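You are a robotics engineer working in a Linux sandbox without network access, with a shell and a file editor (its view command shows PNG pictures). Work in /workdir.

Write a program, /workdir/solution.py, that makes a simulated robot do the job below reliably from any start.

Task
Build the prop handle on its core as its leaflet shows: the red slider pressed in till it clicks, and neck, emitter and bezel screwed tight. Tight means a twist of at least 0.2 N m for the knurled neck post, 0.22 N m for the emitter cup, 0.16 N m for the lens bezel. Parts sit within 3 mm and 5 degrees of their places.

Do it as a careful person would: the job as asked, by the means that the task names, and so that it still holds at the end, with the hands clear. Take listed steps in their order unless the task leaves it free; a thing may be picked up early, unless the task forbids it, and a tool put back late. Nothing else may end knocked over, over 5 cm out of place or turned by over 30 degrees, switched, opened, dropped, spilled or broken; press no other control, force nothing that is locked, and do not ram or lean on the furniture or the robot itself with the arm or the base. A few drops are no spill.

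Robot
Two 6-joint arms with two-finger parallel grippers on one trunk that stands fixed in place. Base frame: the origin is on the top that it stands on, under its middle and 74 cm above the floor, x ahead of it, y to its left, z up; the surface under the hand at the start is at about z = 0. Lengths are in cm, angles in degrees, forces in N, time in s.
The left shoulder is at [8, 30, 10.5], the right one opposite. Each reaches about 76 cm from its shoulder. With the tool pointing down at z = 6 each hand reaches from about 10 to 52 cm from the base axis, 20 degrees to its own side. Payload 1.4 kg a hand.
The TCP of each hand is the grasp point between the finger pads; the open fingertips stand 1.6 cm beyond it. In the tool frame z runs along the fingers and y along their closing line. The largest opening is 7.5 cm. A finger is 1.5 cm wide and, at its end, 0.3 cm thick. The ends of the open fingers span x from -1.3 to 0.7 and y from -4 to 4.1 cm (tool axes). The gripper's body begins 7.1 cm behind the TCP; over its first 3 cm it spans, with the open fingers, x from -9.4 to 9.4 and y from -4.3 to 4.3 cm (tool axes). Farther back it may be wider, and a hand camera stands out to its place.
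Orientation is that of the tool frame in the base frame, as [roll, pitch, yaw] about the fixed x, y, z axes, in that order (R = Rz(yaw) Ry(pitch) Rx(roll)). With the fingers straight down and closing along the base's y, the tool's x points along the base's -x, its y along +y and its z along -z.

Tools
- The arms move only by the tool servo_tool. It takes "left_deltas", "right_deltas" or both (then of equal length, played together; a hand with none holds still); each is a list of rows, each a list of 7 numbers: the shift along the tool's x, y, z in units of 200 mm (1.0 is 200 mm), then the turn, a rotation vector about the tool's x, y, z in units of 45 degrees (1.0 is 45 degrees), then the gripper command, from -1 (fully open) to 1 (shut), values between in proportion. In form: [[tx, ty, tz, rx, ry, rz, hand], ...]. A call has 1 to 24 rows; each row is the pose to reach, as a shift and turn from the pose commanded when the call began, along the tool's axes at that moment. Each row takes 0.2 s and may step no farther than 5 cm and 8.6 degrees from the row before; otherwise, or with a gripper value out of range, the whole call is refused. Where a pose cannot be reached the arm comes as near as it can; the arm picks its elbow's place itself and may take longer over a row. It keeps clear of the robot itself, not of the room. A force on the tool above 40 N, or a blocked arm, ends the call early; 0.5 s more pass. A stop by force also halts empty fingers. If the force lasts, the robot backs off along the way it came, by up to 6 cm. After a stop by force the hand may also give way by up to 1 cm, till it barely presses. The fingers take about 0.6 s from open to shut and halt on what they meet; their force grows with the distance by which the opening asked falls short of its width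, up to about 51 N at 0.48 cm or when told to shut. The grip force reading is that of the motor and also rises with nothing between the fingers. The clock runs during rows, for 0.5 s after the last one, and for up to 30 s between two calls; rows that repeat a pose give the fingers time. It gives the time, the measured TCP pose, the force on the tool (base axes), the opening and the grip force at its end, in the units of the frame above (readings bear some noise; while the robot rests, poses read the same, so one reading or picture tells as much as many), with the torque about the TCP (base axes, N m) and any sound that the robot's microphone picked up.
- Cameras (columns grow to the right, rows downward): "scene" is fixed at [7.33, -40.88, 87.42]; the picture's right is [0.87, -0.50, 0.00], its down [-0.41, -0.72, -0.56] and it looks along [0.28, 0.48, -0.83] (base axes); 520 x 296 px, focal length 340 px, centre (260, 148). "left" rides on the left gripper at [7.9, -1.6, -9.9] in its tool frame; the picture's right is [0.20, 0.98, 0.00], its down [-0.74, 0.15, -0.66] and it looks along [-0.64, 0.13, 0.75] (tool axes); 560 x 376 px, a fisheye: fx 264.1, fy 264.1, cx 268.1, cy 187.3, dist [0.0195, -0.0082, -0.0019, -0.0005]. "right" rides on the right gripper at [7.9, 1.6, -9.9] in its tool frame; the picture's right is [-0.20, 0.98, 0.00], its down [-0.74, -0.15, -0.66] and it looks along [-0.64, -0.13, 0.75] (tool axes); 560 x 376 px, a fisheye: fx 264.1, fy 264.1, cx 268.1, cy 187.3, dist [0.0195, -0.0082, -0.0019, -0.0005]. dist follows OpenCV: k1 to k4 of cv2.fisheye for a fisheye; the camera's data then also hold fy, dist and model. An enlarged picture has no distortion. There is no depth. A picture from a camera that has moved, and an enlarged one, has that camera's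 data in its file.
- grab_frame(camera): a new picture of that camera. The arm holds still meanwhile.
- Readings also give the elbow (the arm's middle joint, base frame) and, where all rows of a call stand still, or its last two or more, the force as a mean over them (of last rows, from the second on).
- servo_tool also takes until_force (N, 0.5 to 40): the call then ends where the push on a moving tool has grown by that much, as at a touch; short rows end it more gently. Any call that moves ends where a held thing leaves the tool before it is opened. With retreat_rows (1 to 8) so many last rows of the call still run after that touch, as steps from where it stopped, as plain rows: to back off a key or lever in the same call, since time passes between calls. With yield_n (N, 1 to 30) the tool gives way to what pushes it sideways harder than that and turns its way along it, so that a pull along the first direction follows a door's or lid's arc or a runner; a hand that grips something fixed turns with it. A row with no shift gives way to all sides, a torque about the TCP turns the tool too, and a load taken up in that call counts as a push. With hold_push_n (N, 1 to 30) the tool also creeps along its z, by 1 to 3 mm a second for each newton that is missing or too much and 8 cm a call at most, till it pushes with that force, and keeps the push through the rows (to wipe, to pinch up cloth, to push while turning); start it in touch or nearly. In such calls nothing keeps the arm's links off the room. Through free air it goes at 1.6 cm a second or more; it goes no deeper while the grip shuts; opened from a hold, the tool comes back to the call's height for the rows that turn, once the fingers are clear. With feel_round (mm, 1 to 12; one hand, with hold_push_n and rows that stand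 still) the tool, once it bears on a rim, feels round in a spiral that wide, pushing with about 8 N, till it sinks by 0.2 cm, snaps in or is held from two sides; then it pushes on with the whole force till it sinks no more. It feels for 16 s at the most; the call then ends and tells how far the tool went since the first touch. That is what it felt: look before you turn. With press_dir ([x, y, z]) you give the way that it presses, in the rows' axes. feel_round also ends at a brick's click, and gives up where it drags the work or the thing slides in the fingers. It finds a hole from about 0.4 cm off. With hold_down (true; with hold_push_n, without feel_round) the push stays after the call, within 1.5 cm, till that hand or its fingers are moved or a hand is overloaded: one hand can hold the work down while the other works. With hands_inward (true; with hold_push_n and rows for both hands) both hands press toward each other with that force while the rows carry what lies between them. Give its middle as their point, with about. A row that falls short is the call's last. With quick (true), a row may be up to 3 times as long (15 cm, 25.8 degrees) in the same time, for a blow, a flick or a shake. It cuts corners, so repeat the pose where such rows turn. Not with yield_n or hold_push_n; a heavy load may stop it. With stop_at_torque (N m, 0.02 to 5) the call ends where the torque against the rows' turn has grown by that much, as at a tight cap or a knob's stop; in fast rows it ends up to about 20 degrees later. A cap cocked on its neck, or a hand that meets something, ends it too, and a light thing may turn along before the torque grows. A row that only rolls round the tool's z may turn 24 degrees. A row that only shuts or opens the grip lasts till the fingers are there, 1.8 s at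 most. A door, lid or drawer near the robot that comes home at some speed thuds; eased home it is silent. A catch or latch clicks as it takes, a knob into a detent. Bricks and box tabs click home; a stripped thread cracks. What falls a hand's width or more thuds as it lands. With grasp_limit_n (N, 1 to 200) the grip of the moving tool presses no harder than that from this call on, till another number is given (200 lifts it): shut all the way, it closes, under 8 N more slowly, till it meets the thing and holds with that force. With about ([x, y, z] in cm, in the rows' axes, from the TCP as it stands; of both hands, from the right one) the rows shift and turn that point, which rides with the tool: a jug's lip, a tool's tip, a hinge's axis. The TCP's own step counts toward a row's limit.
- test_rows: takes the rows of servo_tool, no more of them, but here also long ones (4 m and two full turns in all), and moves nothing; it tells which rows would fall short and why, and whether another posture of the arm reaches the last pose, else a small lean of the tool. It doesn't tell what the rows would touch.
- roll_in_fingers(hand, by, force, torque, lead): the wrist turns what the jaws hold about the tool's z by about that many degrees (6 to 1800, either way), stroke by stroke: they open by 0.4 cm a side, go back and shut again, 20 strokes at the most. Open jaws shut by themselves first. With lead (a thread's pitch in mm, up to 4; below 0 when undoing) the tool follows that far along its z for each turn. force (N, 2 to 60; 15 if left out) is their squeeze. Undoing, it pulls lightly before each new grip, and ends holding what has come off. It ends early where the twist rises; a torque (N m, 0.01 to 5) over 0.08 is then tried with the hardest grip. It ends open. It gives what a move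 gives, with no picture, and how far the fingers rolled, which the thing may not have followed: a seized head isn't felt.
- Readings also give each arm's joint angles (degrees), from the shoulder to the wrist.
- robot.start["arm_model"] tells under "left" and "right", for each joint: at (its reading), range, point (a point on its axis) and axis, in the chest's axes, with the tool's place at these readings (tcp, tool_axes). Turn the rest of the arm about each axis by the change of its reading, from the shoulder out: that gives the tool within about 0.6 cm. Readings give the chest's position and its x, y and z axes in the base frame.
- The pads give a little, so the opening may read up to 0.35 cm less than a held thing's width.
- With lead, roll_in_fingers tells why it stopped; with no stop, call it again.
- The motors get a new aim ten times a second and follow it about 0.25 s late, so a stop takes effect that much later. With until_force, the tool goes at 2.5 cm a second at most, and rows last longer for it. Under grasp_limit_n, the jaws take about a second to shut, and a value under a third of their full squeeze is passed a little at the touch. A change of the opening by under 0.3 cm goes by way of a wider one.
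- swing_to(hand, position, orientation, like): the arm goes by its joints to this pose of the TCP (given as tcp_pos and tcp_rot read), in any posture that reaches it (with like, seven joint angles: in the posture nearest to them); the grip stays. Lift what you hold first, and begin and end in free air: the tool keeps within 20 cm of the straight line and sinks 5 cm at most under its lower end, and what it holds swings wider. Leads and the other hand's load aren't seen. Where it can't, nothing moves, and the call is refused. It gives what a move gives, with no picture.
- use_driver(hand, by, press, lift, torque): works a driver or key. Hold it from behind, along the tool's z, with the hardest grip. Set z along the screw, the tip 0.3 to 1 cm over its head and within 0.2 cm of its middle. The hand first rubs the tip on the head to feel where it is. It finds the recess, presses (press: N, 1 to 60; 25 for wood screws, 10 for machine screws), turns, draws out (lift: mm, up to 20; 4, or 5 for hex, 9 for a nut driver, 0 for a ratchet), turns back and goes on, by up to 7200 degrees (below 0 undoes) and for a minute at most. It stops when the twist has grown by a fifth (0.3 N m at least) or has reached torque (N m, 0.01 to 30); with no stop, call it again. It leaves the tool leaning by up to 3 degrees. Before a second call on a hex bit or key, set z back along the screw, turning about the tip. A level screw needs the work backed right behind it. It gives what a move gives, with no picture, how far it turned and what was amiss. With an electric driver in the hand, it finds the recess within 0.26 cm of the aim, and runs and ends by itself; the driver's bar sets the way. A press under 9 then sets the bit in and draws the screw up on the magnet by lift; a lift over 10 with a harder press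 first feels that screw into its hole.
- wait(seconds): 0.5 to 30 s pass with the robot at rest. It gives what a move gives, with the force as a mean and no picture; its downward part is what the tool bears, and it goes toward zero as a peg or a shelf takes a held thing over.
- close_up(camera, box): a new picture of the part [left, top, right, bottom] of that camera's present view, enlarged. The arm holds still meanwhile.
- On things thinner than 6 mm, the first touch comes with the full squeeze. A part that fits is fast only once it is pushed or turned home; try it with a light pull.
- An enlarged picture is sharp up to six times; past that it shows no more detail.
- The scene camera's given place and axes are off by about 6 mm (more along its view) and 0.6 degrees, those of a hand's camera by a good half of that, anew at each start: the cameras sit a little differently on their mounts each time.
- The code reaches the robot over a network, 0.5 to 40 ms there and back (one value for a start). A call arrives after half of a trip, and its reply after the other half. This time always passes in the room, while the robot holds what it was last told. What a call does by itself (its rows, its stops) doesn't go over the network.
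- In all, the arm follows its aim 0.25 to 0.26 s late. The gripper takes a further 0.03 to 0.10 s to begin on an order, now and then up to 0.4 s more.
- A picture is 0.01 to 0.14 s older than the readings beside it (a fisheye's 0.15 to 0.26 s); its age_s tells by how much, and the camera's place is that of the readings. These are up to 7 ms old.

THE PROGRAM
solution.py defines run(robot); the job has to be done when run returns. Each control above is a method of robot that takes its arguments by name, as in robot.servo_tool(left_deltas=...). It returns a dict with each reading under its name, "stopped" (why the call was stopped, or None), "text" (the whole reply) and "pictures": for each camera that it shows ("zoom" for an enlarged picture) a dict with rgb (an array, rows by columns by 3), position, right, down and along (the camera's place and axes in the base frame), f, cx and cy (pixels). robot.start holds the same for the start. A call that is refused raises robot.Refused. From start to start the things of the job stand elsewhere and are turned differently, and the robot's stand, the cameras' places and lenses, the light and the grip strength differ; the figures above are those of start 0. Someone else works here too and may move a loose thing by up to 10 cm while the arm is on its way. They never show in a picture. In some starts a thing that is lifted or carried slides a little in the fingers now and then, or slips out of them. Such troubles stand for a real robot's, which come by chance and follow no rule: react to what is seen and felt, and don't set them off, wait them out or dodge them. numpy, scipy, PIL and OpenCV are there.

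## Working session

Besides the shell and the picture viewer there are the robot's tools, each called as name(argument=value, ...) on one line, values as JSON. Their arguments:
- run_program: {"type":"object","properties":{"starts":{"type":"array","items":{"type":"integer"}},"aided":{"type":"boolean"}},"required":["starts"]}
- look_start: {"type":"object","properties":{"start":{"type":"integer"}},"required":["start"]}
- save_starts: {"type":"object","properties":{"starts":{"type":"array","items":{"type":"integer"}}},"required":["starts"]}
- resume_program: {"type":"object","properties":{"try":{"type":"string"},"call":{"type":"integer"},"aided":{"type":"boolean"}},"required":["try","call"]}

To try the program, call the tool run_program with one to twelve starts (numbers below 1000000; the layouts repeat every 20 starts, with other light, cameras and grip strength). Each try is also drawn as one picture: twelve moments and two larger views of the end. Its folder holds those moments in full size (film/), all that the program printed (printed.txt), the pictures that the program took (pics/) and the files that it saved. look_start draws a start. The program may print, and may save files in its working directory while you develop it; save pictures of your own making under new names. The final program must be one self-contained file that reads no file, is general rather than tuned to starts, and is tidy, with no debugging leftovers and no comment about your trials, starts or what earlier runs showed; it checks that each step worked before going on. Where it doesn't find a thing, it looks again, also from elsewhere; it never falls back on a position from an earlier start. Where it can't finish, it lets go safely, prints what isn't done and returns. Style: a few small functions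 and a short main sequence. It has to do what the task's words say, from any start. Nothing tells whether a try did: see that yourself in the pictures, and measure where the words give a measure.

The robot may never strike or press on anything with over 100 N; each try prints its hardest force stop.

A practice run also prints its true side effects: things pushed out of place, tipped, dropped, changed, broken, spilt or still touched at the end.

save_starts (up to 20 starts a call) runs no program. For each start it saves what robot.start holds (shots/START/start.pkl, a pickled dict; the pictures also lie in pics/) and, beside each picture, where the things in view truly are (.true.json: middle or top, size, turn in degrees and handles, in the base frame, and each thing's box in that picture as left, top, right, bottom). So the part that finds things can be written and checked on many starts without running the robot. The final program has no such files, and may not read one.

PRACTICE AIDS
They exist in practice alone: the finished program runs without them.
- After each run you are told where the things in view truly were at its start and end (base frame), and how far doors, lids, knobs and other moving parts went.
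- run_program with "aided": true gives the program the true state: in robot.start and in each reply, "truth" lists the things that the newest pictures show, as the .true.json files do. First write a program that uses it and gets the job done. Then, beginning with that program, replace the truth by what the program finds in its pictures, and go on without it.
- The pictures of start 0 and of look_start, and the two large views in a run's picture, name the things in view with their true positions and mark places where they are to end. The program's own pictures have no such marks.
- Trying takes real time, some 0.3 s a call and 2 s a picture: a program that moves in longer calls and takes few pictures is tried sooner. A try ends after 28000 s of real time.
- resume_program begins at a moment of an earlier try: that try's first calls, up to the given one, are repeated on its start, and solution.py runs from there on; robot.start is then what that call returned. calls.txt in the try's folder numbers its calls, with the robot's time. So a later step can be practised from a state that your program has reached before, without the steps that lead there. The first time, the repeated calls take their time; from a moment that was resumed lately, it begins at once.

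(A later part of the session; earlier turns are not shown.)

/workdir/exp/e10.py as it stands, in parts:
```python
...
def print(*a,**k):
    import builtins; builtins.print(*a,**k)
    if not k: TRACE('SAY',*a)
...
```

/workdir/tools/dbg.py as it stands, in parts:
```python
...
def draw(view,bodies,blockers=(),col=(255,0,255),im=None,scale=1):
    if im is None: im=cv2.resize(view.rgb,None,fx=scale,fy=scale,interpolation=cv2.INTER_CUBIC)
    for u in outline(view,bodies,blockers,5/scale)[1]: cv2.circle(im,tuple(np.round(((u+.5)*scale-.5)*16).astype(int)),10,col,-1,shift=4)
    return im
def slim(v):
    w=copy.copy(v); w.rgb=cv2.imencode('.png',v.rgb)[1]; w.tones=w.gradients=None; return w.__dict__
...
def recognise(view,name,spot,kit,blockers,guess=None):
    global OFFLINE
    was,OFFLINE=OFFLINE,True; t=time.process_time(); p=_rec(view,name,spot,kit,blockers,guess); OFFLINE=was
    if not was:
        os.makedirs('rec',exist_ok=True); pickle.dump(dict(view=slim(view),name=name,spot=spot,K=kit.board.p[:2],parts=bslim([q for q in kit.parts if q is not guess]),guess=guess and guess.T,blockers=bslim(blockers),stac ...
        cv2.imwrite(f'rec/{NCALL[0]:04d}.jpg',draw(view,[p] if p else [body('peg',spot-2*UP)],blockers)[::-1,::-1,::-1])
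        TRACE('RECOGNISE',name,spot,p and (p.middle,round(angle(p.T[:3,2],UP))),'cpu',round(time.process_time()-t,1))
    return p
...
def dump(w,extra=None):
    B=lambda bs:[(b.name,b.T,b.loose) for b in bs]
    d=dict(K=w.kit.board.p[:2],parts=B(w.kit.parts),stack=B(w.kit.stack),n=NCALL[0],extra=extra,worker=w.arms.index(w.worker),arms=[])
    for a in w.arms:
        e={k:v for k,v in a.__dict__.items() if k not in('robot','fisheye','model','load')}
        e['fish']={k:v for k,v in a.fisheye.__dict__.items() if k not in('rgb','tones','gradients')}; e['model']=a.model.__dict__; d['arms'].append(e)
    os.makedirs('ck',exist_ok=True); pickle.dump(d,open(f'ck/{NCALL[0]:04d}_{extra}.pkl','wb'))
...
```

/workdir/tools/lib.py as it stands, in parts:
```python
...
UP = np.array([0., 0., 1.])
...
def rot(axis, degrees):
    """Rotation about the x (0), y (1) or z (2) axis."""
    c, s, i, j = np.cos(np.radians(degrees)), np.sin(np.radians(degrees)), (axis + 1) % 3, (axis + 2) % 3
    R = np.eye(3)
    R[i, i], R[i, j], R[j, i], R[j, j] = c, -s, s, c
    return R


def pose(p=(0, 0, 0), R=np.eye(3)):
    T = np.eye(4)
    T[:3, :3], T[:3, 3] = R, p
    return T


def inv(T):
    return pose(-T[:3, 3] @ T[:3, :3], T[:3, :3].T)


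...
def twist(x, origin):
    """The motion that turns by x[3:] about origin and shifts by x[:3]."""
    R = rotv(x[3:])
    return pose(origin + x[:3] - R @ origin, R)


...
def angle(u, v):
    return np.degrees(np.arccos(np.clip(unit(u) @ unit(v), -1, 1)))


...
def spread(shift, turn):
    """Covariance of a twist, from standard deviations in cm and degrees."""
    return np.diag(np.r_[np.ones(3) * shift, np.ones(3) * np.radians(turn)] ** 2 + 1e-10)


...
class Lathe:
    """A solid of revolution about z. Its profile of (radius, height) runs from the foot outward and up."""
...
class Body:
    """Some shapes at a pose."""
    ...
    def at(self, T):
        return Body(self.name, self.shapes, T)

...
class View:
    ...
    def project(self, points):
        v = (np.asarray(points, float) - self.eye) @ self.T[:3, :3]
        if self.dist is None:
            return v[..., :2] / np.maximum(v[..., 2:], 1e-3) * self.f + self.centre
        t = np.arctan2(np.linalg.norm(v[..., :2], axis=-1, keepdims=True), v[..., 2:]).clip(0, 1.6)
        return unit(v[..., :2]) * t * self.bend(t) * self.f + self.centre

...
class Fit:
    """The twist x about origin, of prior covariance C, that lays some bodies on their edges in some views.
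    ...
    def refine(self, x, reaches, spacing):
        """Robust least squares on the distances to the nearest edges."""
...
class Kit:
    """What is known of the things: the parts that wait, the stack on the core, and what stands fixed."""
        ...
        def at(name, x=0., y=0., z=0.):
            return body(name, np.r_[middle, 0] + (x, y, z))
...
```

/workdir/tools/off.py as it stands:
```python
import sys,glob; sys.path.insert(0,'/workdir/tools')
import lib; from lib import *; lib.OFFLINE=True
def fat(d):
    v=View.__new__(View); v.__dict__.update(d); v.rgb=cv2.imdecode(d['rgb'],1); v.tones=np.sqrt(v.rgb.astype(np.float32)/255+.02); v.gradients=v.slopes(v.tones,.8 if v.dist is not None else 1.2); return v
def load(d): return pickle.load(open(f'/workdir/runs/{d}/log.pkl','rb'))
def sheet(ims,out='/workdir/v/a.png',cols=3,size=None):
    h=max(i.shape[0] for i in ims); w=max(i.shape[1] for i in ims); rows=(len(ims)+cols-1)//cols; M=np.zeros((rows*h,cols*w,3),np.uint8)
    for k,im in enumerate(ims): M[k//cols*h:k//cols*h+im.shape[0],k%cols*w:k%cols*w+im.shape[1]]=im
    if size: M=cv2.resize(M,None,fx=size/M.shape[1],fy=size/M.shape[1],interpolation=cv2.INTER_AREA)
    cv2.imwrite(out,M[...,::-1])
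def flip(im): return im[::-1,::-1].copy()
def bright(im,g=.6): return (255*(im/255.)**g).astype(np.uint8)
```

```bash
cd /workdir; awk '/MOUNT lamp/,0' runs/032_start49/trace.txt | grep -E "MEASURE|DOWN|CHOOSE|SAY|SEAT|PICK|RECOG|SETDOWN|NOPLAN|fit .* (lens|lamp|1. bodies) s" | cut -c1-190 | head -90; grep -h END runs/032_*/trace.txt
```

```text
[768] NOPLAN lamp [ 34.41 -45.78   1.2 ] 0.1
[768] PICK lamp right [ 34.21 -46.9    1.19] tilt 90 heading 80 slant 0 lean 90
[772] RECOGNISE lamp [ 34.21 -46.9    1.19] (array([ 33.99, -46.79,   1.26]), 90) cpu 9.8
[778] NOPLAN lamp [17.37  4.05  1.34] 0.1
[778] NOPLAN lamp [14.28  4.07  1.34] 0.1
[778] NOPLAN lamp [14.25  7.07  1.34] 0.1
[778] CHOOSE lamp left heading -107 lean 60 cpu 0.3
[786] SETDOWN [16.69  5.16  6.13] cpu 18.4
[786] SAY Mishap: no grasp fits the lamp as it lay.
[789] RECOGNISE lamp [16.81  6.93  0.1 ] (array([16.43,  6.27,  1.22]), 90) cpu 8.7
[789] CHOOSE lamp left heading 72 lean 55 cpu 0.3
[791] PICK lamp left [16.43  6.27  1.22] tilt 90 heading 72 slant 35 lean 55
[795] RECOGNISE lamp [16.43  6.27  1.22] (array([16.41,  5.96,  1.38]), 89) cpu 8.5
[808] fit 478 18 bodies s=0.72 x=[-0.11  0.12  0.02] [-0.01  0.    0.01] cpu 0.7
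[808] fit 479 lamp s=0.59 x=[-0.02  0.04 -0.03] [ 0.7   0.3  -0.03] cpu 0.2
[809] fit 480 18 bodies s=0.37 x=[-0.03  0.01 -0.03] [ 0.11 -0.15  0.04] cpu 0.7
[809] fit 481 lamp s=0.67 x=[ 0.25  0.22 -0.04] [ 0.31  0.42 -0.18] cpu 0.1
[809] MEASURE lamp seen 2 change [-0.04  0.09  0.01] [ 0.87  0.59 -0.2 ] at [-0.12  0.1  26.43] tilt 1.4 ([33.3, -0.9, 27.5], -119.0, 179)
[812] DOWN lamp [-0.06 -0.08  0.41] (np.float64(0.3599999999999996), 0.3)
[815] fit 482 19 bodies s=0.44 x=[ 0.02 -0.06 -0.1 ] [ 0.02 -0.01 -0.03] cpu 0.8
[815] fit 483 lamp s=0.38 x=[-0.02  0.    0.05] [-0.65 -1.03  0.12] cpu 0.2
[815] SEAT lamp -48.8 ([33.4, -1.0, 25.6], -118.0, 180)
[815] CHOOSE lens right heading -54 lean 40 cpu 0.2
[816] PICK lens right [ 24.35 -36.88   2.22] tilt 0 heading -54 slant 40 lean 40
[820] RECOGNISE lens [ 24.35 -36.88   2.22] (array([ 24.38, -37.01,   2.22]), 0) cpu 9.6
[833] fit 485 19 bodies s=0.49 x=[-0.23 -0.09  0.14] [-0.03 -0.13  0.07] cpu 0.7
[833] fit 486 lens s=0.65 x=[0.12 0.07 0.  ] [-0.31 -0.64 -0.01] cpu 0.2
[834] fit 487 19 bodies s=0.34 x=[ 0.04 -0.07  0.01] [-0.03 -0.03 -0.02] cpu 0.7
[834] fit 488 lens s=0.76 x=[-0.12 -0.13  0.15] [-1.76 -1.83 -0.56] cpu 0.2
[834] MEASURE lens seen 2 change [-0.06 -0.08  0.13] [-0.37 -0.5  -0.55] at [-0.17 -0.08 27.43] tilt 0.6 ([33.3, -1.1, 28.4], -124.0, 1)
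[838] fit 489 19 bodies s=0.51 x=[-0.13 -0.14  0.12] [-0.05 -0.19  0.02] cpu 0.6
[838] fit 490 lens s=0.65 x=[ 0.09  0.2  -0.12] [-0.02  0.07 -0.11] cpu 0.2
[839] fit 491 19 bodies s=0.48 x=[-0.22  0.25  0.21] [-0.05 -0.03  0.01] cpu 0.8
[839] fit 492 lens s=0.58 x=[ 0.05 -0.25 -0.04] [-0.75 -1.41  0.01] cpu 0.2
[839] MEASURE lens seen 2 change [-0.09  0.06 -0.04] [ 0.23 -0.35 -0.1 ] at [-0.1   0.06 27.08] tilt 0.3 ([33.4, -0.9, 28.1], -124.0, 0)
[844] fit 493 19 bodies s=0.48 x=[-0.28 -0.    0.12] [ 0.02 -0.09  0.13] cpu 0.7
[844] fit 494 lens s=0.61 x=[ 0.35 -0.01 -0.06] [-0.26  0.42  0.35] cpu 0.2
[845] fit 495 19 bodies s=0.43 x=[-0.13  0.16  0.22] [-0.06  0.22  0.09] cpu 0.7
[845] fit 496 lens s=0.74 x=[ 0.1  -0.22 -0.02] [-1.73 -1.79  0.02] cpu 0.2
[845] MEASURE lens seen 2 change [ 0.15 -0.15  0.03] [-0.19  0.09  0.35] at [-0.16 -0.28 27.41] tilt 0.8 ([33.3, -1.3, 28.4], -124.0, 1)
[849] fit 497 19 bodies s=0.50 x=[-0.23  0.    0.12] [-0.07 -0.11  0.12] cpu 0.7
[849] fit 498 lens s=0.63 x=[ 0.17  0.13 -0.11] [-0.04  0.24 -0.01] cpu 0.2
[850] fit 499 19 bodies s=0.55 x=[-0.26  0.3   0.17] [-0.09 -0.13  0.  ] cpu 0.7
[850] fit 500 lens s=0.58 x=[ 0.18 -0.29 -0.09] [-1.66 -1.43 -0.05] cpu 0.2
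[850] MEASURE lens seen 2 change [-0.03 -0.   -0.02] [-0.09  0.09 -0.06] at [-0.05 -0.01 27.11] tilt 0.5 ([33.4, -1.0, 28.1], -124.0, 0)
[856] fit 501 19 bodies s=0.48 x=[-0.17 -0.06  0.14] [-0.01 -0.12  0.06] cpu 0.7
[856] fit 502 lens s=0.65 x=[ 0.16  0.21 -0.12] [ 0.13  0.21 -0.14] cpu 0.2
[857] fit 503 19 bodies s=0.49 x=[-0.21  0.25  0.19] [-0.04 -0.03  0.02] cpu 0.6
[857] fit 504 lens s=0.74 x=[ 0.09 -0.33 -0.04] [-1.69 -1.57 -0.48] cpu 0.1
[857] MEASURE lens seen 2 change [-0.05  0.07 -0.02] [ 0.05  0.03 -0.62] at [-0.12 -0.14 27.4 ] tilt 0.6 ([33.4, -1.1, 28.4], -124.0, 1)
[864] fit 505 19 bodies s=0.46 x=[-0.11 -0.11  0.12] [-0.01 -0.11  0.01] cpu 0.7
[864] fit 506 lens s=0.61 x=[ 0.11  0.19 -0.07] [-0.08  0.46 -0.16] cpu 0.2
[865] fit 507 19 bodies s=0.40 x=[-0.02  0.05  0.09] [-0.2   0.22  0.12] cpu 0.7
[865] fit 508 lens s=0.72 x=[-0.01 -0.19  0.06] [-1.5  -1.97 -0.9 ] cpu 0.2
[865] MEASURE lens seen 2 change [-0.06  0.06  0.03] [ 0.11 -0.1  -1.05] at [-0.02  0.13 27.48] tilt 0.6 ([33.5, -0.9, 28.5], -123.0, 0)
[873] fit 509 19 bodies s=0.50 x=[-0.18 -0.04  0.13] [-0.02 -0.07  0.07] cpu 0.7
[873] fit 510 lens s=0.62 x=[ 0.25  0.05 -0.1 ] [-0.17  0.4   0.23] cpu 0.2
[874] fit 511 19 bodies s=0.42 x=[-0.13  0.17  0.19] [-0.06  0.13  0.08] cpu 0.7
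[874] fit 512 lens s=0.72 x=[ 0.13 -0.27 -0.03] [-1.46 -1.9  -0.15] cpu 0.2
[874] MEASURE lens seen 2 change [ 0.07 -0.08 -0.01] [ 0.03 -0.1   0.07] at [ 0.11 -0.15 27.38] tilt 0.5 ([33.6, -1.2, 28.4], -123.0, 0)
[882] fit 513 19 bodies s=0.49 x=[-0.15 -0.04  0.09] [ 0.01 -0.07  0.05] cpu 0.7
[882] fit 514 lens s=0.65 x=[ 0.19  0.14 -0.07] [-0.23  0.46  0.01] cpu 0.2
[883] fit 515 19 bodies s=0.42 x=[-0.12  0.16  0.18] [-0.06  0.13  0.07] cpu 0.8
[883] fit 516 lens s=0.72 x=[ 0.09 -0.28 -0.02] [-1.51 -1.85 -0.43] cpu 0.2
[883] MEASURE lens seen 2 change [-0.    0.    0.02] [-0.06 -0.01 -0.42] at [-0.01 -0.04 27.4 ] tilt 0.2 ([33.5, -1.0, 28.4], -123.0, 0)
[891] fit 517 19 bodies s=0.49 x=[-0.13 -0.05  0.1 ] [-0.02 -0.08  0.05] cpu 0.7
[891] fit 518 lens s=0.64 x=[ 0.17  0.16 -0.11] [-0.09  0.67 -0.05] cpu 0.2
[892] fit 519 19 bodies s=0.53 x=[-0.23  0.27  0.15] [-0.08 -0.15  0.  ] cpu 0.7
[892] fit 520 lens s=0.63 x=[ 0.16 -0.35 -0.07] [-1.84 -1.8  -0.4 ] cpu 0.2
[892] MEASURE lens seen 2 change [-0.02  0.02 -0.02] [-0.06  0.28 -0.45] at [-0.07  0.08 27.36] tilt 0.1 ([33.4, -0.9, 28.4], -122.0, 0)
[896] SAY Mishap: the lens does not go on.
[897] CHOOSE lens left heading -75 lean 50 cpu 0.3
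[903] SETDOWN [16.87  2.44  5.92] cpu 6.3
[909] RECOGNISE lens [17.45  3.76  0.1 ] (array([16.99,  3.33,  1.02]), 0) cpu 9.1
[909] CHOOSE lens left heading -90 lean 40 cpu 0.2
[911] PICK lens left [16.99  3.33  1.02] tilt 0 heading -90 slant 40 lean 40
[915] RECOGNISE lens [16.99  3.33  1.02] (array([17.09,  3.08,  1.02]), 0) cpu 6.8
[928] fit 523 19 bodies s=0.53 x=[-0.14  0.04  0.06] [-0.02 -0.06 -0.05] cpu 0.6
[928] fit 524 lens s=0.60 x=[0.12 0.01 0.02] [-0.08 -0.14 -0.03] cpu 0.2
[929] fit 525 19 bodies s=0.36 x=[-0.16 -0.08  0.06] [ 0.15 -0.13  0.06] cpu 0.5
[929] fit 526 lens s=0.90 x=[0.11 0.3  0.05] [ 1.25 -1.76 -0.18] cpu 0.1
[929] MEASURE lens seen 2 change [-0.05  0.17  0.15] [-0.03 -0.22 -0.2 ] at [ 0.03  0.24 27.45] tilt 0.2 ([33.5, -0.7, 28.4], -51.0, 0)
[933] fit 527 19 bodies s=0.55 x=[-0.19 -0.01  0.06] [-0.08 -0.07 -0.08] cpu 0.5
[933] fit 528 lens s=0.54 x=[ 0.24 -0.12 -0.14] [-0.05  0.06 -0.17] cpu 0.2
[934] fit 529 19 bodies s=0.34 x=[-0.17 -0.09  0.07] [ 0.12 -0.12  0.06] cpu 0.5
[934] fit 530 lens s=0.76 x=[ 0.23  0.18 -0.01] [ 0.94 -1.08 -0.14] cpu 0.1
[934] MEASURE lens seen 2 change [ 0.06  0.05 -0.02] [ 0.03  0.03 -0.25] at [ 0.08  0.06 27.04] tilt 0.0 ([33.5, -0.9, 28.0], -51.0, 0)
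[942] fit 531 19 bodies s=0.50 x=[-0.2   0.    0.08] [-0.04 -0.04 -0.08] cpu 0.6
[942] fit 532 lens s=0.58 x=[ 0.17 -0.14 -0.13] [ 0.06  0.17 -0.07] cpu 0.2
[943] fit 533 19 bodies s=0.35 x=[ 0.13  0.11 -0.02] [ 0.29  0.18 -0.12] cpu 0.5
[922] END 1694.5 cpu 305 wall 3721
[953] END 1629.2 cpu 258 wall 3771
[1540] END 2805.9 cpu 669 wall 5131
[953] END 1823.1 cpu 361 wall 3969
```

View /workdir/runs/032_start44/film.png

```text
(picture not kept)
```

```bash
cd /workdir && export OMP_NUM_THREADS=1 OPENBLAS_NUM_THREADS=1; ls runs/032_start49/rec; grep -h "RECOGNISE lamp" runs/032_start49/trace.txt; python3 - <<'EOF'
import sys; sys.path.insert(0,'/workdir/tools')
from off import *
ims=[]
for f in sorted(glob.glob('/workdir/runs/032_start49/rec/*.pkl')):
    d=pickle.load(open(f,'rb'))
    if d['name']=='lamp':
        v=fat(d['view']); ims.append(cv2.resize(flip(bright(v.rgb)),(400,400))); ims.append(cv2.resize(cv2.imread(f[:-3]+'jpg')[...,::-1],(400,400)))
for n in (479,481,483): ims.append(cv2.resize(cv2.imread(f'/workdir/runs/032_start49/fits/{n}.jpg')[...,::-1],(400,400)))
sheet(ims,cols=4)
EOF
grep -h MOUNT runs/032_start44/trace.txt | awk '{printf "%s ", $0; print ""}'; awk '{print $3}' runs/032_start44/calls.txt | head -3; head -5 runs/032_start44/calls.txt | cut -c1-200; ls runs/032_start44/pics | sed 's/.*_//' | sort | uniq -c; nproc; uptime
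```

```text
0037.jpg
0037.pkl
0038.jpg
0038.pkl
0048.jpg
0048.pkl
0772.jpg
0772.pkl
0789.jpg
0789.pkl
0795.jpg
0795.pkl
0820.jpg
0820.pkl
0909.jpg
0909.pkl
0915.jpg
0915.pkl
1001.jpg
1001.pkl
1004.jpg
1004.pkl
1028.jpg
1028.pkl
1031.jpg
1031.pkl
1049.jpg
1049.pkl
1056.jpg
1056.pkl
1059.jpg
1059.pkl
1066.jpg
1066.pkl
1074.jpg
1074.pkl
1165.jpg
1165.pkl
1171.jpg
1171.pkl
1251.jpg
1251.pkl
1258.jpg
1258.pkl
1353.jpg
1353.pkl
1360.jpg
1360.pkl
1446.jpg
1446.pkl
1453.jpg
1453.pkl
[37] RECOGNISE lamp [ 35.4  -48.52   0.1 ] (array([ 34.21, -46.9 ,   1.19]), 90) cpu 7.7
[772] RECOGNISE lamp [ 34.21 -46.9    1.19] (array([ 33.99, -46.79,   1.26]), 90) cpu 9.8
[789] RECOGNISE lamp [16.81  6.93  0.1 ] (array([16.43,  6.27,  1.22]), 90) cpu 8.7
[795] RECOGNISE lamp [16.43  6.27  1.22] (array([16.41,  5.96,  1.38]), 89) cpu 8.5
[40] MOUNT belt ring 94.8 cpu 50 wall 159 
[81] MOUNT collar 181.4 cpu 73 wall 258 
[113] MOUNT leather ring 241.8 cpu 77 wall 325 
[135] MOUNT brass spacer 278.0 cpu 81 wall 368 
[169] MOUNT leather ring 324.4 cpu 85 wall 443 
[206] MOUNT brass spacer 371.1 cpu 91 wall 528 
[231] MOUNT leather ring 409.5 cpu 95 wall 588 
[255] MOUNT brass spacer 446.2 cpu 100 wall 647 
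[294] MOUNT leather ring 494.0 cpu 105 wall 753 
[322] MOUNT housing 531.0 cpu 110 wall 840 
[349] MOUNT slider 580.8 cpu 140 wall 936 
[381] MOUNT copper ring 657.2 cpu 146 wall 1029 
[410] MOUNT neck 702.6 cpu 152 wall 1096 
[536] MOUNT small fin 912.6 cpu 161 wall 1789 
[601] MOUNT medium fin 990.5 cpu 173 wall 1957 
[625] MOUNT large fin 1027.9 cpu 178 wall 2016 
[656] MOUNT cup 1071.2 cpu 187 wall 2082 
[789] MOUNT lamp 1299.7 cpu 199 wall 2815 
[815] MOUNT lens 1355.5 cpu 213 wall 2914 
[847] MOUNT bezel 1413.4 cpu 236 wall 3017 
s
s
s
1 5.1 s servo_tool
2 5.1 s grab_frame
3 13.3 s servo_tool
4 13.3 s close_up
5 19.1 s servo_tool
     19 left.json
     19 left.png
     17 right.json
     17 right.png
      2 scene.json
      2 scene.png
    132 zoom.json
    132 zoom.png
1
 01:01:47 up  7:52,  0 users,  load average: 0.08, 0.08, 0.14
```

View /workdir/v/a.png

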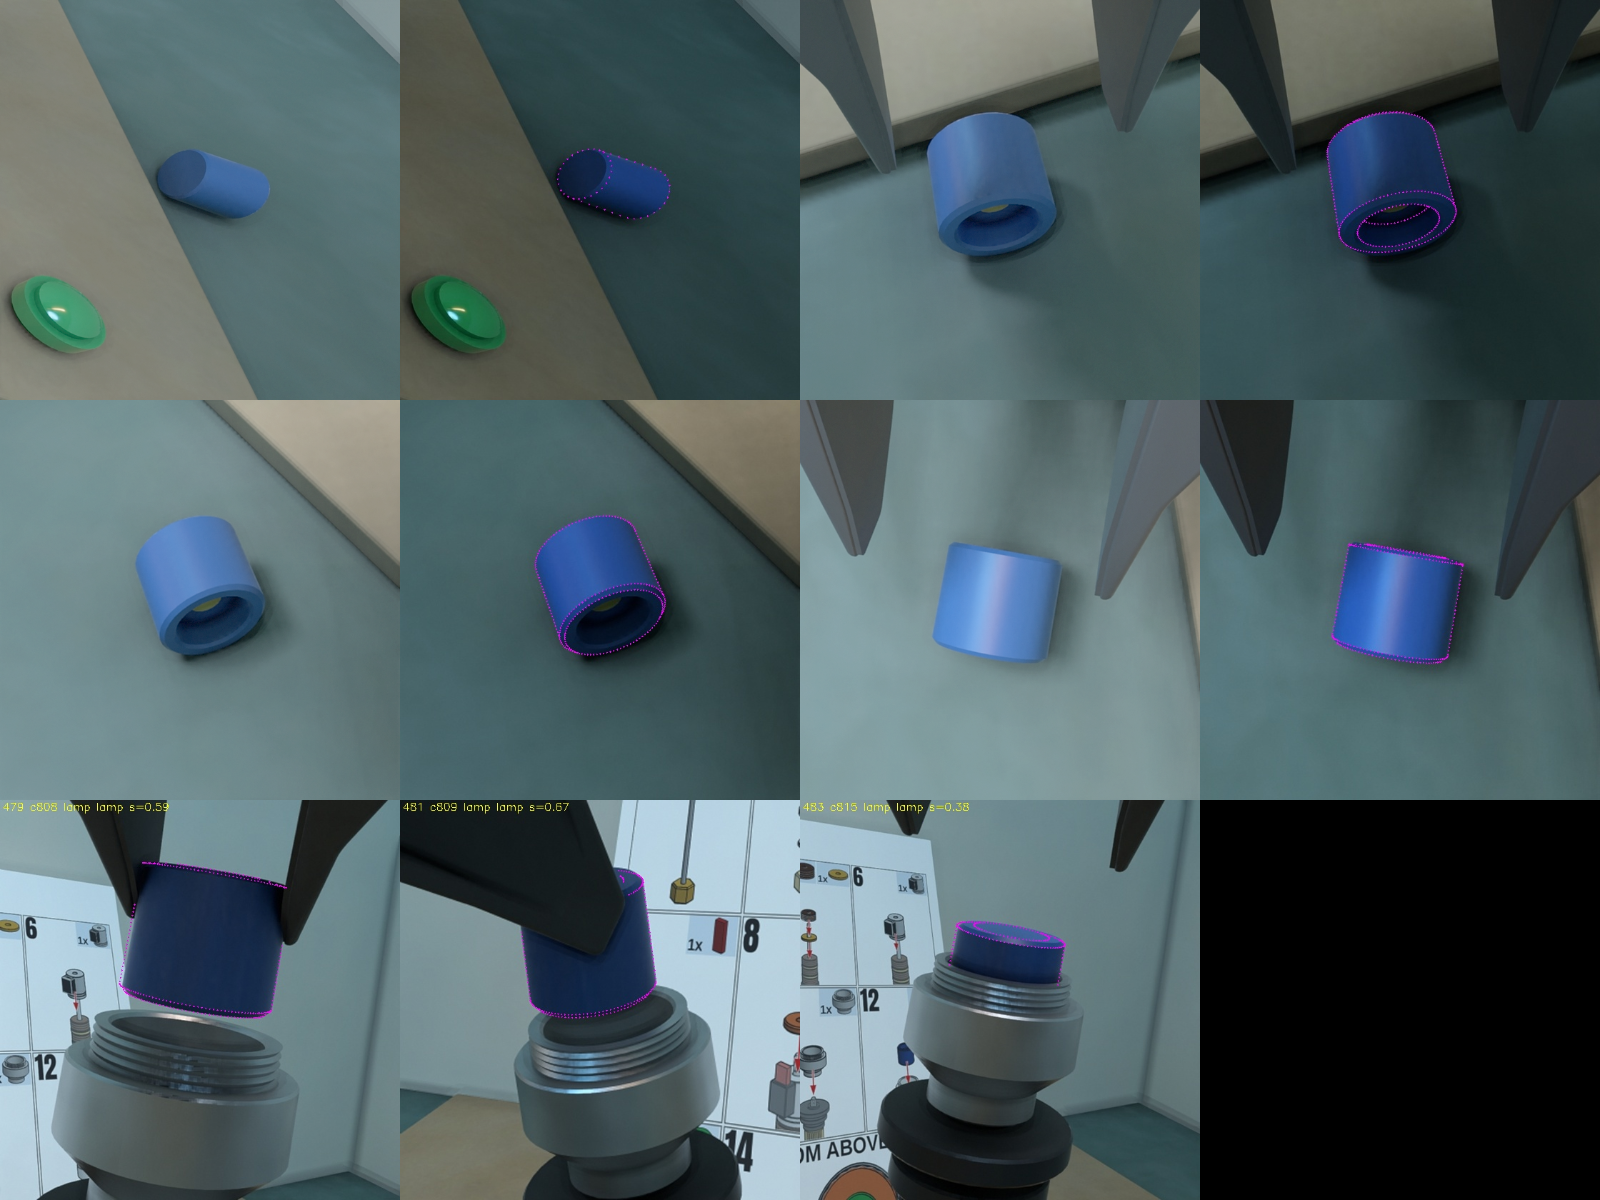

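```bash
cd /workdir && export OMP_NUM_THREADS=1 OPENBLAS_NUM_THREADS=1; cat > /tmp/l1.py <<'EOF'
import sys; sys.path.insert(0,'/workdir/tools')
from off import *
def lamp(r,c,c2,top,ri,ci,zi): return [Lathe((0,0),(r-c,0),(r,c),(r,top-c2),(r-c2,top),(ri+ci,top),(ri,top-ci),(ri,zi),(0,zi))]
data=[]
for f in sorted(glob.glob('/workdir/runs/03[12]*/rec/*.pkl')+glob.glob('/workdir/runs/028*/rec/*.pkl')):
    d=pickle.load(open(f,'rb'))
    if d['name']!='lamp': continue
    if '028' in f[:20] and d['guess'] is None: continue
    v=fat(d['view']); kit=Kit(d['K']); kit.parts=[]; p=recognise(v,'lamp',d['spot'],kit,[])
    if p is None: continue
    if f.endswith(('0789.pkl','0795.pkl')) and '49' in f: p=p.at(p.T@pose(2.3*UP,rot(1,180)))
    data.append([v,p.T,f[14:]]); 
pickle.dump([(slim(v),T,f) for v,T,f in data],open('/tmp/lamps.pkl','wb')); print([(f,round(angle(T[:3,2],UP))) for v,T,f in data])
def score(p,keep=False):
    sh=lamp(*p); out=[]
    for e in data:
        f=Fit.__new__(Fit); b=Body('lamp',sh,e[1]); f.views,f.bodies,f.origin,f.blockers=[e[0]],[b],b.middle,[]; f.stiffness=np.linalg.inv(spread(.1,1.5))
        x,_,s,n=f.refine(np.zeros(6),(4,2.5),4); out.append(s)
        if keep: e[1]=twist(x,f.origin)@e[1]
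    return np.mean(out) if not keep else np.array(out)
p=np.array([1.345,.1,.1,2.3,.9,.08,1.7]); print(score(p,True).round(2)); best=score(p)
for step in (.04,.02,.01):
    for i in range(1,len(p)):
        for sg in (1,-1):
            ok=False
            while True:
                q=p.copy(); q[i]+=sg*step; s=score(q) if q[i]>.015 else 0
                if s>best+.002: p,best,ok=q,s,True
                else: break
            if ok: break
    score(p,True); best=score(p); print(step,round(best,3),p.round(3).tolist(),flush=True)
print(score(p,True).round(2)); ims=[]
for v,T,f in data[-8:]:
    b=Body('lamp',lamp(*p),T); v.rgb=bright(v.rgb); x=draw(v,[b],col=(255,255,0)); u=v.project(b.middle).astype(int); h=int(v.f*2/np.linalg.norm(b.middle-v.eye))
    ims.append(cv2.resize(flip(np.pad(x,((h,h),(h,h),(0,0)))[u[1]:u[1]+2*h,u[0]:u[0]+2*h]),(400,400),interpolation=cv2.INTER_CUBIC))
sheet(ims,cols=4)
EOF
time python3 /tmp/l1.py; for s in 40 44 53; do awk '/MOUNT bezel/,0' runs/032_start$s/trace.txt | grep -E "MEASURE|DOWN|CHOOSE|SAY|SEAT|TIGHT|fit .* bezel" | cut -c1-160; awk '/MOUNT bezel/,0' runs/032_start$s/trace.txt | grep -B14 TIGHT | cut -c1-150; done
```

```text
[810] CHOOSE bezel left heading -102 lean 45 cpu 1.1
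[831] fit 473 bezel s=0.79 x=[ 0.12  0.1  -0.29] [-0.32 -0.46 -0.25] cpu 0.3
[832] fit 475 bezel s=0.67 x=[-0.02  0.15  0.02] [ 0.4  -0.4  -0.06] cpu 0.2
[832] MEASURE bezel seen 2 change [-0.04  0.22 -0.22] [-0.15 -0.26 -0.3 ] at [-0.1   0.37 28.52] tilt 0.2 
[836] fit 477 bezel s=0.80 x=[ 0.09 -0.13 -0.02] [-0.15 -0.29  0.16] cpu 0.3
[837] fit 479 bezel s=0.69 x=[ 0.07  0.13 -0.02] [ 0.04 -0.36  0.04] cpu 0.2
[837] MEASURE bezel seen 2 change [-0.02 -0.04  0.04] [-0.14 -0.2   0.19] at [ 0.02 -0.02 28.62] tilt 0.3 
[841] DOWN bezel [0.09 0.04 0.55] (0.4, 0.3)
[914] TIGHT True 0.326
[917] fit 481 bezel s=0.73 x=[ 0.18 -0.09  0.02] [ 0.08  0.19 -0.01] cpu 0.2
[917] SEAT bezel -26.1 
[918] SAY The handle is built.
[901] servo_tool l 1  t 1663.4 p [33.43, 4.61, 28.27] F [0.5, -0.4, 0.7] M [0.0, 0.0, 0.04] gap 5.1 0.1 |  
[902] servo_tool l 11  t 1666.2 p [33.35, 4.15, 28.54] F [-0.8, 0.2, -1.2] M [0.01, 0.0, 0.01] gap 5.1 0.1 |  
[903] servo_tool l 1  t 1667.6 p [33.36, 4.19, 28.56] F [-0.6, 1.3, 1.2] M [-0.04, 0.01, 0.02] gap 4.18 50.6 |  
[904] servo_tool l 10 {'stop_at_torque': 0.16} t 1669.9 p [33.33, 4.37, 28.46] F [-0.1, -0.2, -0.1] M [-0.03, -0.01, -0.05] gap 4.18 51.4 | stopped in
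[905] servo_tool l 1  t 1670.9 p [33.33, 4.37, 28.46] F [0.2, -0.6, -0.8] M [-0.01, -0.02, -0.01] gap 5.08 0.0 |  
[906] servo_tool l 6  t 1672.6 p [33.42, 4.14, 28.48] F [-0.1, 1.6, -0.1] M [0.0, 0.04, 0.02] gap 5.08 0.0 |  
[907] servo_tool l 1  t 1674.0 p [33.45, 4.18, 28.48] F [-0.2, -0.7, 0.3] M [0.01, 0.03, 0.0] gap 4.16 51.5 |  
[908] servo_tool l 4  t 1675.4 p [33.43, 4.14, 28.49] F [0.7, -0.3, 1.2] M [-0.05, -0.02, 0.15] gap 4.16 51.2 |  
[909] servo_tool l 4  t 1676.7 p [33.41, 4.26, 28.47] F [0.4, -0.4, 0.1] M [0.0, -0.01, 0.21] gap 4.16 50.8 |  
[910] servo_tool l 4  t 1678.0 p [33.43, 4.25, 28.43] F [0.1, -1.1, 2.0] M [-0.06, 0.09, 0.2] gap 4.16 51.2 |  
[911] servo_tool l 4  t 1679.4 p [33.49, 4.33, 28.43] F [0.2, -1.0, 0.8] M [0.0, -0.09, 0.19] gap 4.16 51.0 |  
[912] servo_tool l 4  t 1680.7 p [33.48, 4.38, 28.42] F [0.0, -0.4, 0.0] M [-0.06, -0.11, 0.33] gap 4.16 51.2 |  
[913] servo_tool l 4  t 1682.0 p [33.53, 4.4, 28.4] F [0.5, -1.3, 0.8] M [0.0, -0.09, 0.44] gap 4.17 50.8 |  
[914] servo_tool l 1  t 1682.8 p [33.56, 4.42, 28.39] F [-1.4, -0.6, 0.7] M [0.11, -0.11, 0.16] gap 4.17 51.1 |  
[914] TIGHT True 0.326
[847] CHOOSE bezel left heading -130 lean 50 cpu 0.4
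[865] fit 495 bezel s=0.68 x=[-0.15 -0.02 -0.04] [ 0.13 -0.41  0.11] cpu 0.3
[866] fit 497 bezel s=0.72 x=[ 0.4   0.41 -0.24] [-0.24  0.41 -0.15] cpu 0.2
[866] MEASURE bezel seen 2 change [-0.15 -0.   -0.06] [ 0.2  -0.14 -0.04] at [-0.27  0.05 28.69] tilt 0.3 
[869] fit 499 bezel s=0.65 x=[ 0.04 -0.13 -0.  ] [0.67 0.43 0.16] cpu 0.2
[870] fit 501 bezel s=0.70 x=[ 0.41  0.4  -0.23] [-0.65  0.17 -0.04] cpu 0.2
[870] MEASURE bezel seen 2 change [-0.04 -0.06  0.  ] [ 0.09 -0.06  0.12] at [-0.05 -0.01 28.59] tilt 0.3 
[873] DOWN bezel [0.04 0.07 0.56] (0.4, 0.3)
[945] TIGHT True 0.316
[948] fit 503 bezel s=0.70 x=[ 0.07 -0.03  0.07] [ 0.02  0.05 -0.01] cpu 0.3
[948] SEAT bezel -60.7 
[949] SAY The handle is built.
[932] servo_tool l 10 {'stop_at_torque': 0.16} t 1598.3 p [33.83, 4.89, 27.44] F [-1.6, 0.4, 0.9] M [-0.04, -0.06, 0.02] gap 4.18 58.0 |  
[933] servo_tool l 1  t 1599.6 p [33.83, 4.96, 27.39] F [-1.1, -0.1, -0.9] M [0.0, -0.02, 0.03] gap 5.1 0.1 |  
[934] servo_tool l 11  t 1602.3 p [33.49, 4.8, 27.41] F [0.0, 1.0, -1.1] M [0.0, 0.02, 0.01] gap 5.1 0.1 |  
[935] servo_tool l 1  t 1603.8 p [33.55, 4.77, 27.41] F [0.4, -0.7, 2.6] M [0.13, 0.06, 0.03] gap 4.18 57.8 |  
[936] servo_tool l 10 {'stop_at_torque': 0.16} t 1605.5 p [33.62, 4.89, 27.29] F [0.6, 0.5, 0.1] M [-0.03, -0.09, -0.12] gap 4.18 58.1 | stopped in ro
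[937] servo_tool l 1  t 1606.4 p [33.64, 4.9, 27.31] F [-0.1, 0.8, 0.6] M [0.03, 0.01, 0.01] gap 5.06 0.0 |  
[938] servo_tool l 6  t 1608.2 p [33.48, 4.87, 27.37] F [-0.1, 0.9, -0.8] M [0.01, 0.0, -0.05] gap 5.06 0.1 |  
[939] servo_tool l 1  t 1609.6 p [33.52, 4.88, 27.38] F [-0.3, -0.5, 0.6] M [0.09, 0.03, 0.01] gap 4.17 58.2 |  
[940] servo_tool l 4  t 1610.9 p [33.51, 4.79, 27.33] F [0.3, -1.5, 2.9] M [0.11, 0.08, 0.15] gap 4.17 57.7 |  
[941] servo_tool l 4  t 1612.2 p [33.63, 4.83, 27.3] F [-0.4, -1.4, 2.6] M [0.15, 0.09, 0.17] gap 4.17 58.1 |  
[942] servo_tool l 4  t 1613.6 p [33.62, 4.83, 27.29] F [-0.2, -1.4, 0.4] M [0.09, -0.04, 0.24] gap 4.17 58.2 |  
[943] servo_tool l 4  t 1614.9 p [33.71, 4.92, 27.29] F [-0.6, -1.4, 2.6] M [0.16, 0.02, 0.39] gap 4.17 58.4 |  
[944] servo_tool l 4  t 1616.2 p [33.76, 4.99, 27.27] F [-0.8, -1.5, 2.8] M [0.14, 0.02, 0.47] gap 4.17 57.8 |  
[945] servo_tool l 1  t 1617.0 p [33.79, 4.98, 27.29] F [-0.3, -1.0, 2.9] M [0.19, 0.02, 0.15] gap 4.17 58.3 |  
[945] TIGHT True 0.316
[841] CHOOSE bezel right heading 66 lean 55 cpu 1.0
[859] fit 967 bezel s=0.71 x=[-0.15 -0.24  0.  ] [-0.18 -0.4   0.02] cpu 0.2
[860] fit 969 bezel s=0.67 x=[-0.31 -0.41  0.07] [ 0.29 -0.26 -0.35] cpu 0.2
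[860] MEASURE bezel seen 2 change [-0.38 -0.55  0.05] [ 0.05 -0.44 -0.32] at [-0.35 -0.6  28.72] tilt 0.3 
[866] fit 971 bezel s=0.49 x=[ 0.02  0.16 -0.1 ] [-0.38  0.36 -0.59] cpu 0.2
[867] fit 973 bezel s=0.34 x=[ 0.11 -0.03  0.14] [-0.35  2.81 -0.18] cpu 0.1
[867] MEASURE bezel seen 2 change [-0.07  0.06 -0.03] [-0.96  0.71 -0.61] at [-0.06  0.07 28.72] tilt 0.9 
[873] DOWN bezel [-0.01  0.07  0.61] (0.4, 0.3)
[945] TIGHT True 0.316
[948] fit 975 bezel s=0.52 x=[0.01 0.05 0.11] [ 0.35 -0.27  0.  ] cpu 0.2
[948] SEAT bezel -31.7 
[949] SAY The handle is built.
[932] servo_tool r 10 {'stop_at_torque': 0.16} t 1791.8 p [32.5, 14.78, 29.34] F [-0.3, -2.6, -1.9] M [-0.01, 0.03, 0.02] gap 4.17 60.0 |  
[933] servo_tool r 1  t 1792.7 p [32.57, 14.64, 29.18] F [1.0, 1.4, 0.4] M [0.0, 0.02, -0.03] gap 5.11 0.0 |  
[934] servo_tool r 11  t 1795.5 p [33.0, 14.83, 28.94] F [-1.4, -1.1, -1.5] M [0.07, -0.01, 0.0] gap 5.11 0.1 |  
[935] servo_tool r 1  t 1796.9 p [33.03, 14.84, 28.89] F [1.4, 2.0, 2.5] M [-0.1, 0.06, 0.0] gap 4.18 59.9 |  
[936] servo_tool r 10 {'stop_at_torque': 0.16} t 1798.7 p [32.9, 14.8, 29.36] F [-0.8, -0.7, -2.3] M [-0.02, -0.01, -0.05] gap 4.18 59.8 | stopped in 
[937] servo_tool r 1  t 1799.6 p [32.9, 14.79, 29.35] F [-0.2, 0.7, -0.3] M [0.01, -0.04, -0.03] gap 5.06 0.0 |  
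[938] servo_tool r 6  t 1801.3 p [32.93, 14.77, 28.85] F [-1.7, -1.4, -1.2] M [0.02, 0.01, -0.01] gap 5.06 0.0 |  
[939] servo_tool r 1  t 1802.7 p [32.92, 14.85, 28.77] F [1.7, 2.5, 1.9] M [-0.03, 0.05, 0.01] gap 4.15 59.7 |  
[940] servo_tool r 4  t 1804.0 p [33.04, 14.83, 28.83] F [1.9, 1.9, 1.8] M [-0.02, 0.0, 0.09] gap 4.15 59.9 |  
[941] servo_tool r 4  t 1805.3 p [32.86, 14.85, 28.91] F [1.7, 1.4, 2.2] M [-0.04, 0.12, 0.18] gap 4.15 59.5 |  
[942] servo_tool r 4  t 1806.7 p [32.81, 14.87, 28.98] F [2.4, 2.0, 1.6] M [0.03, 0.09, 0.23] gap 4.15 59.5 |  
[943] servo_tool r 4  t 1808.0 p [32.7, 14.92, 29.05] F [2.8, 1.4, 1.1] M [0.14, 0.07, 0.36] gap 4.15 60.2 |  
[944] servo_tool r 4  t 1809.3 p [32.65, 14.88, 29.1] F [2.8, 0.7, 0.9] M [0.07, 0.09, 0.46] gap 4.15 59.9 |  
[945] servo_tool r 1  t 1810.0 p [32.57, 14.94, 29.1] F [-0.1, -1.5, 0.0] M [0.02, 0.17, 0.22] gap 4.15 60.1 |  
[945] TIGHT True 0.316Traceback (most recent call last):
  File "/tmp/l1.py", line 8, in <module>
    if '028' in f[:20] and d['guess'] is None: continue
                           ~^^^^^^^^^
KeyError: 'guess'

real	0m0.509s
user	0m0.412s
sys	0m0.072s
```

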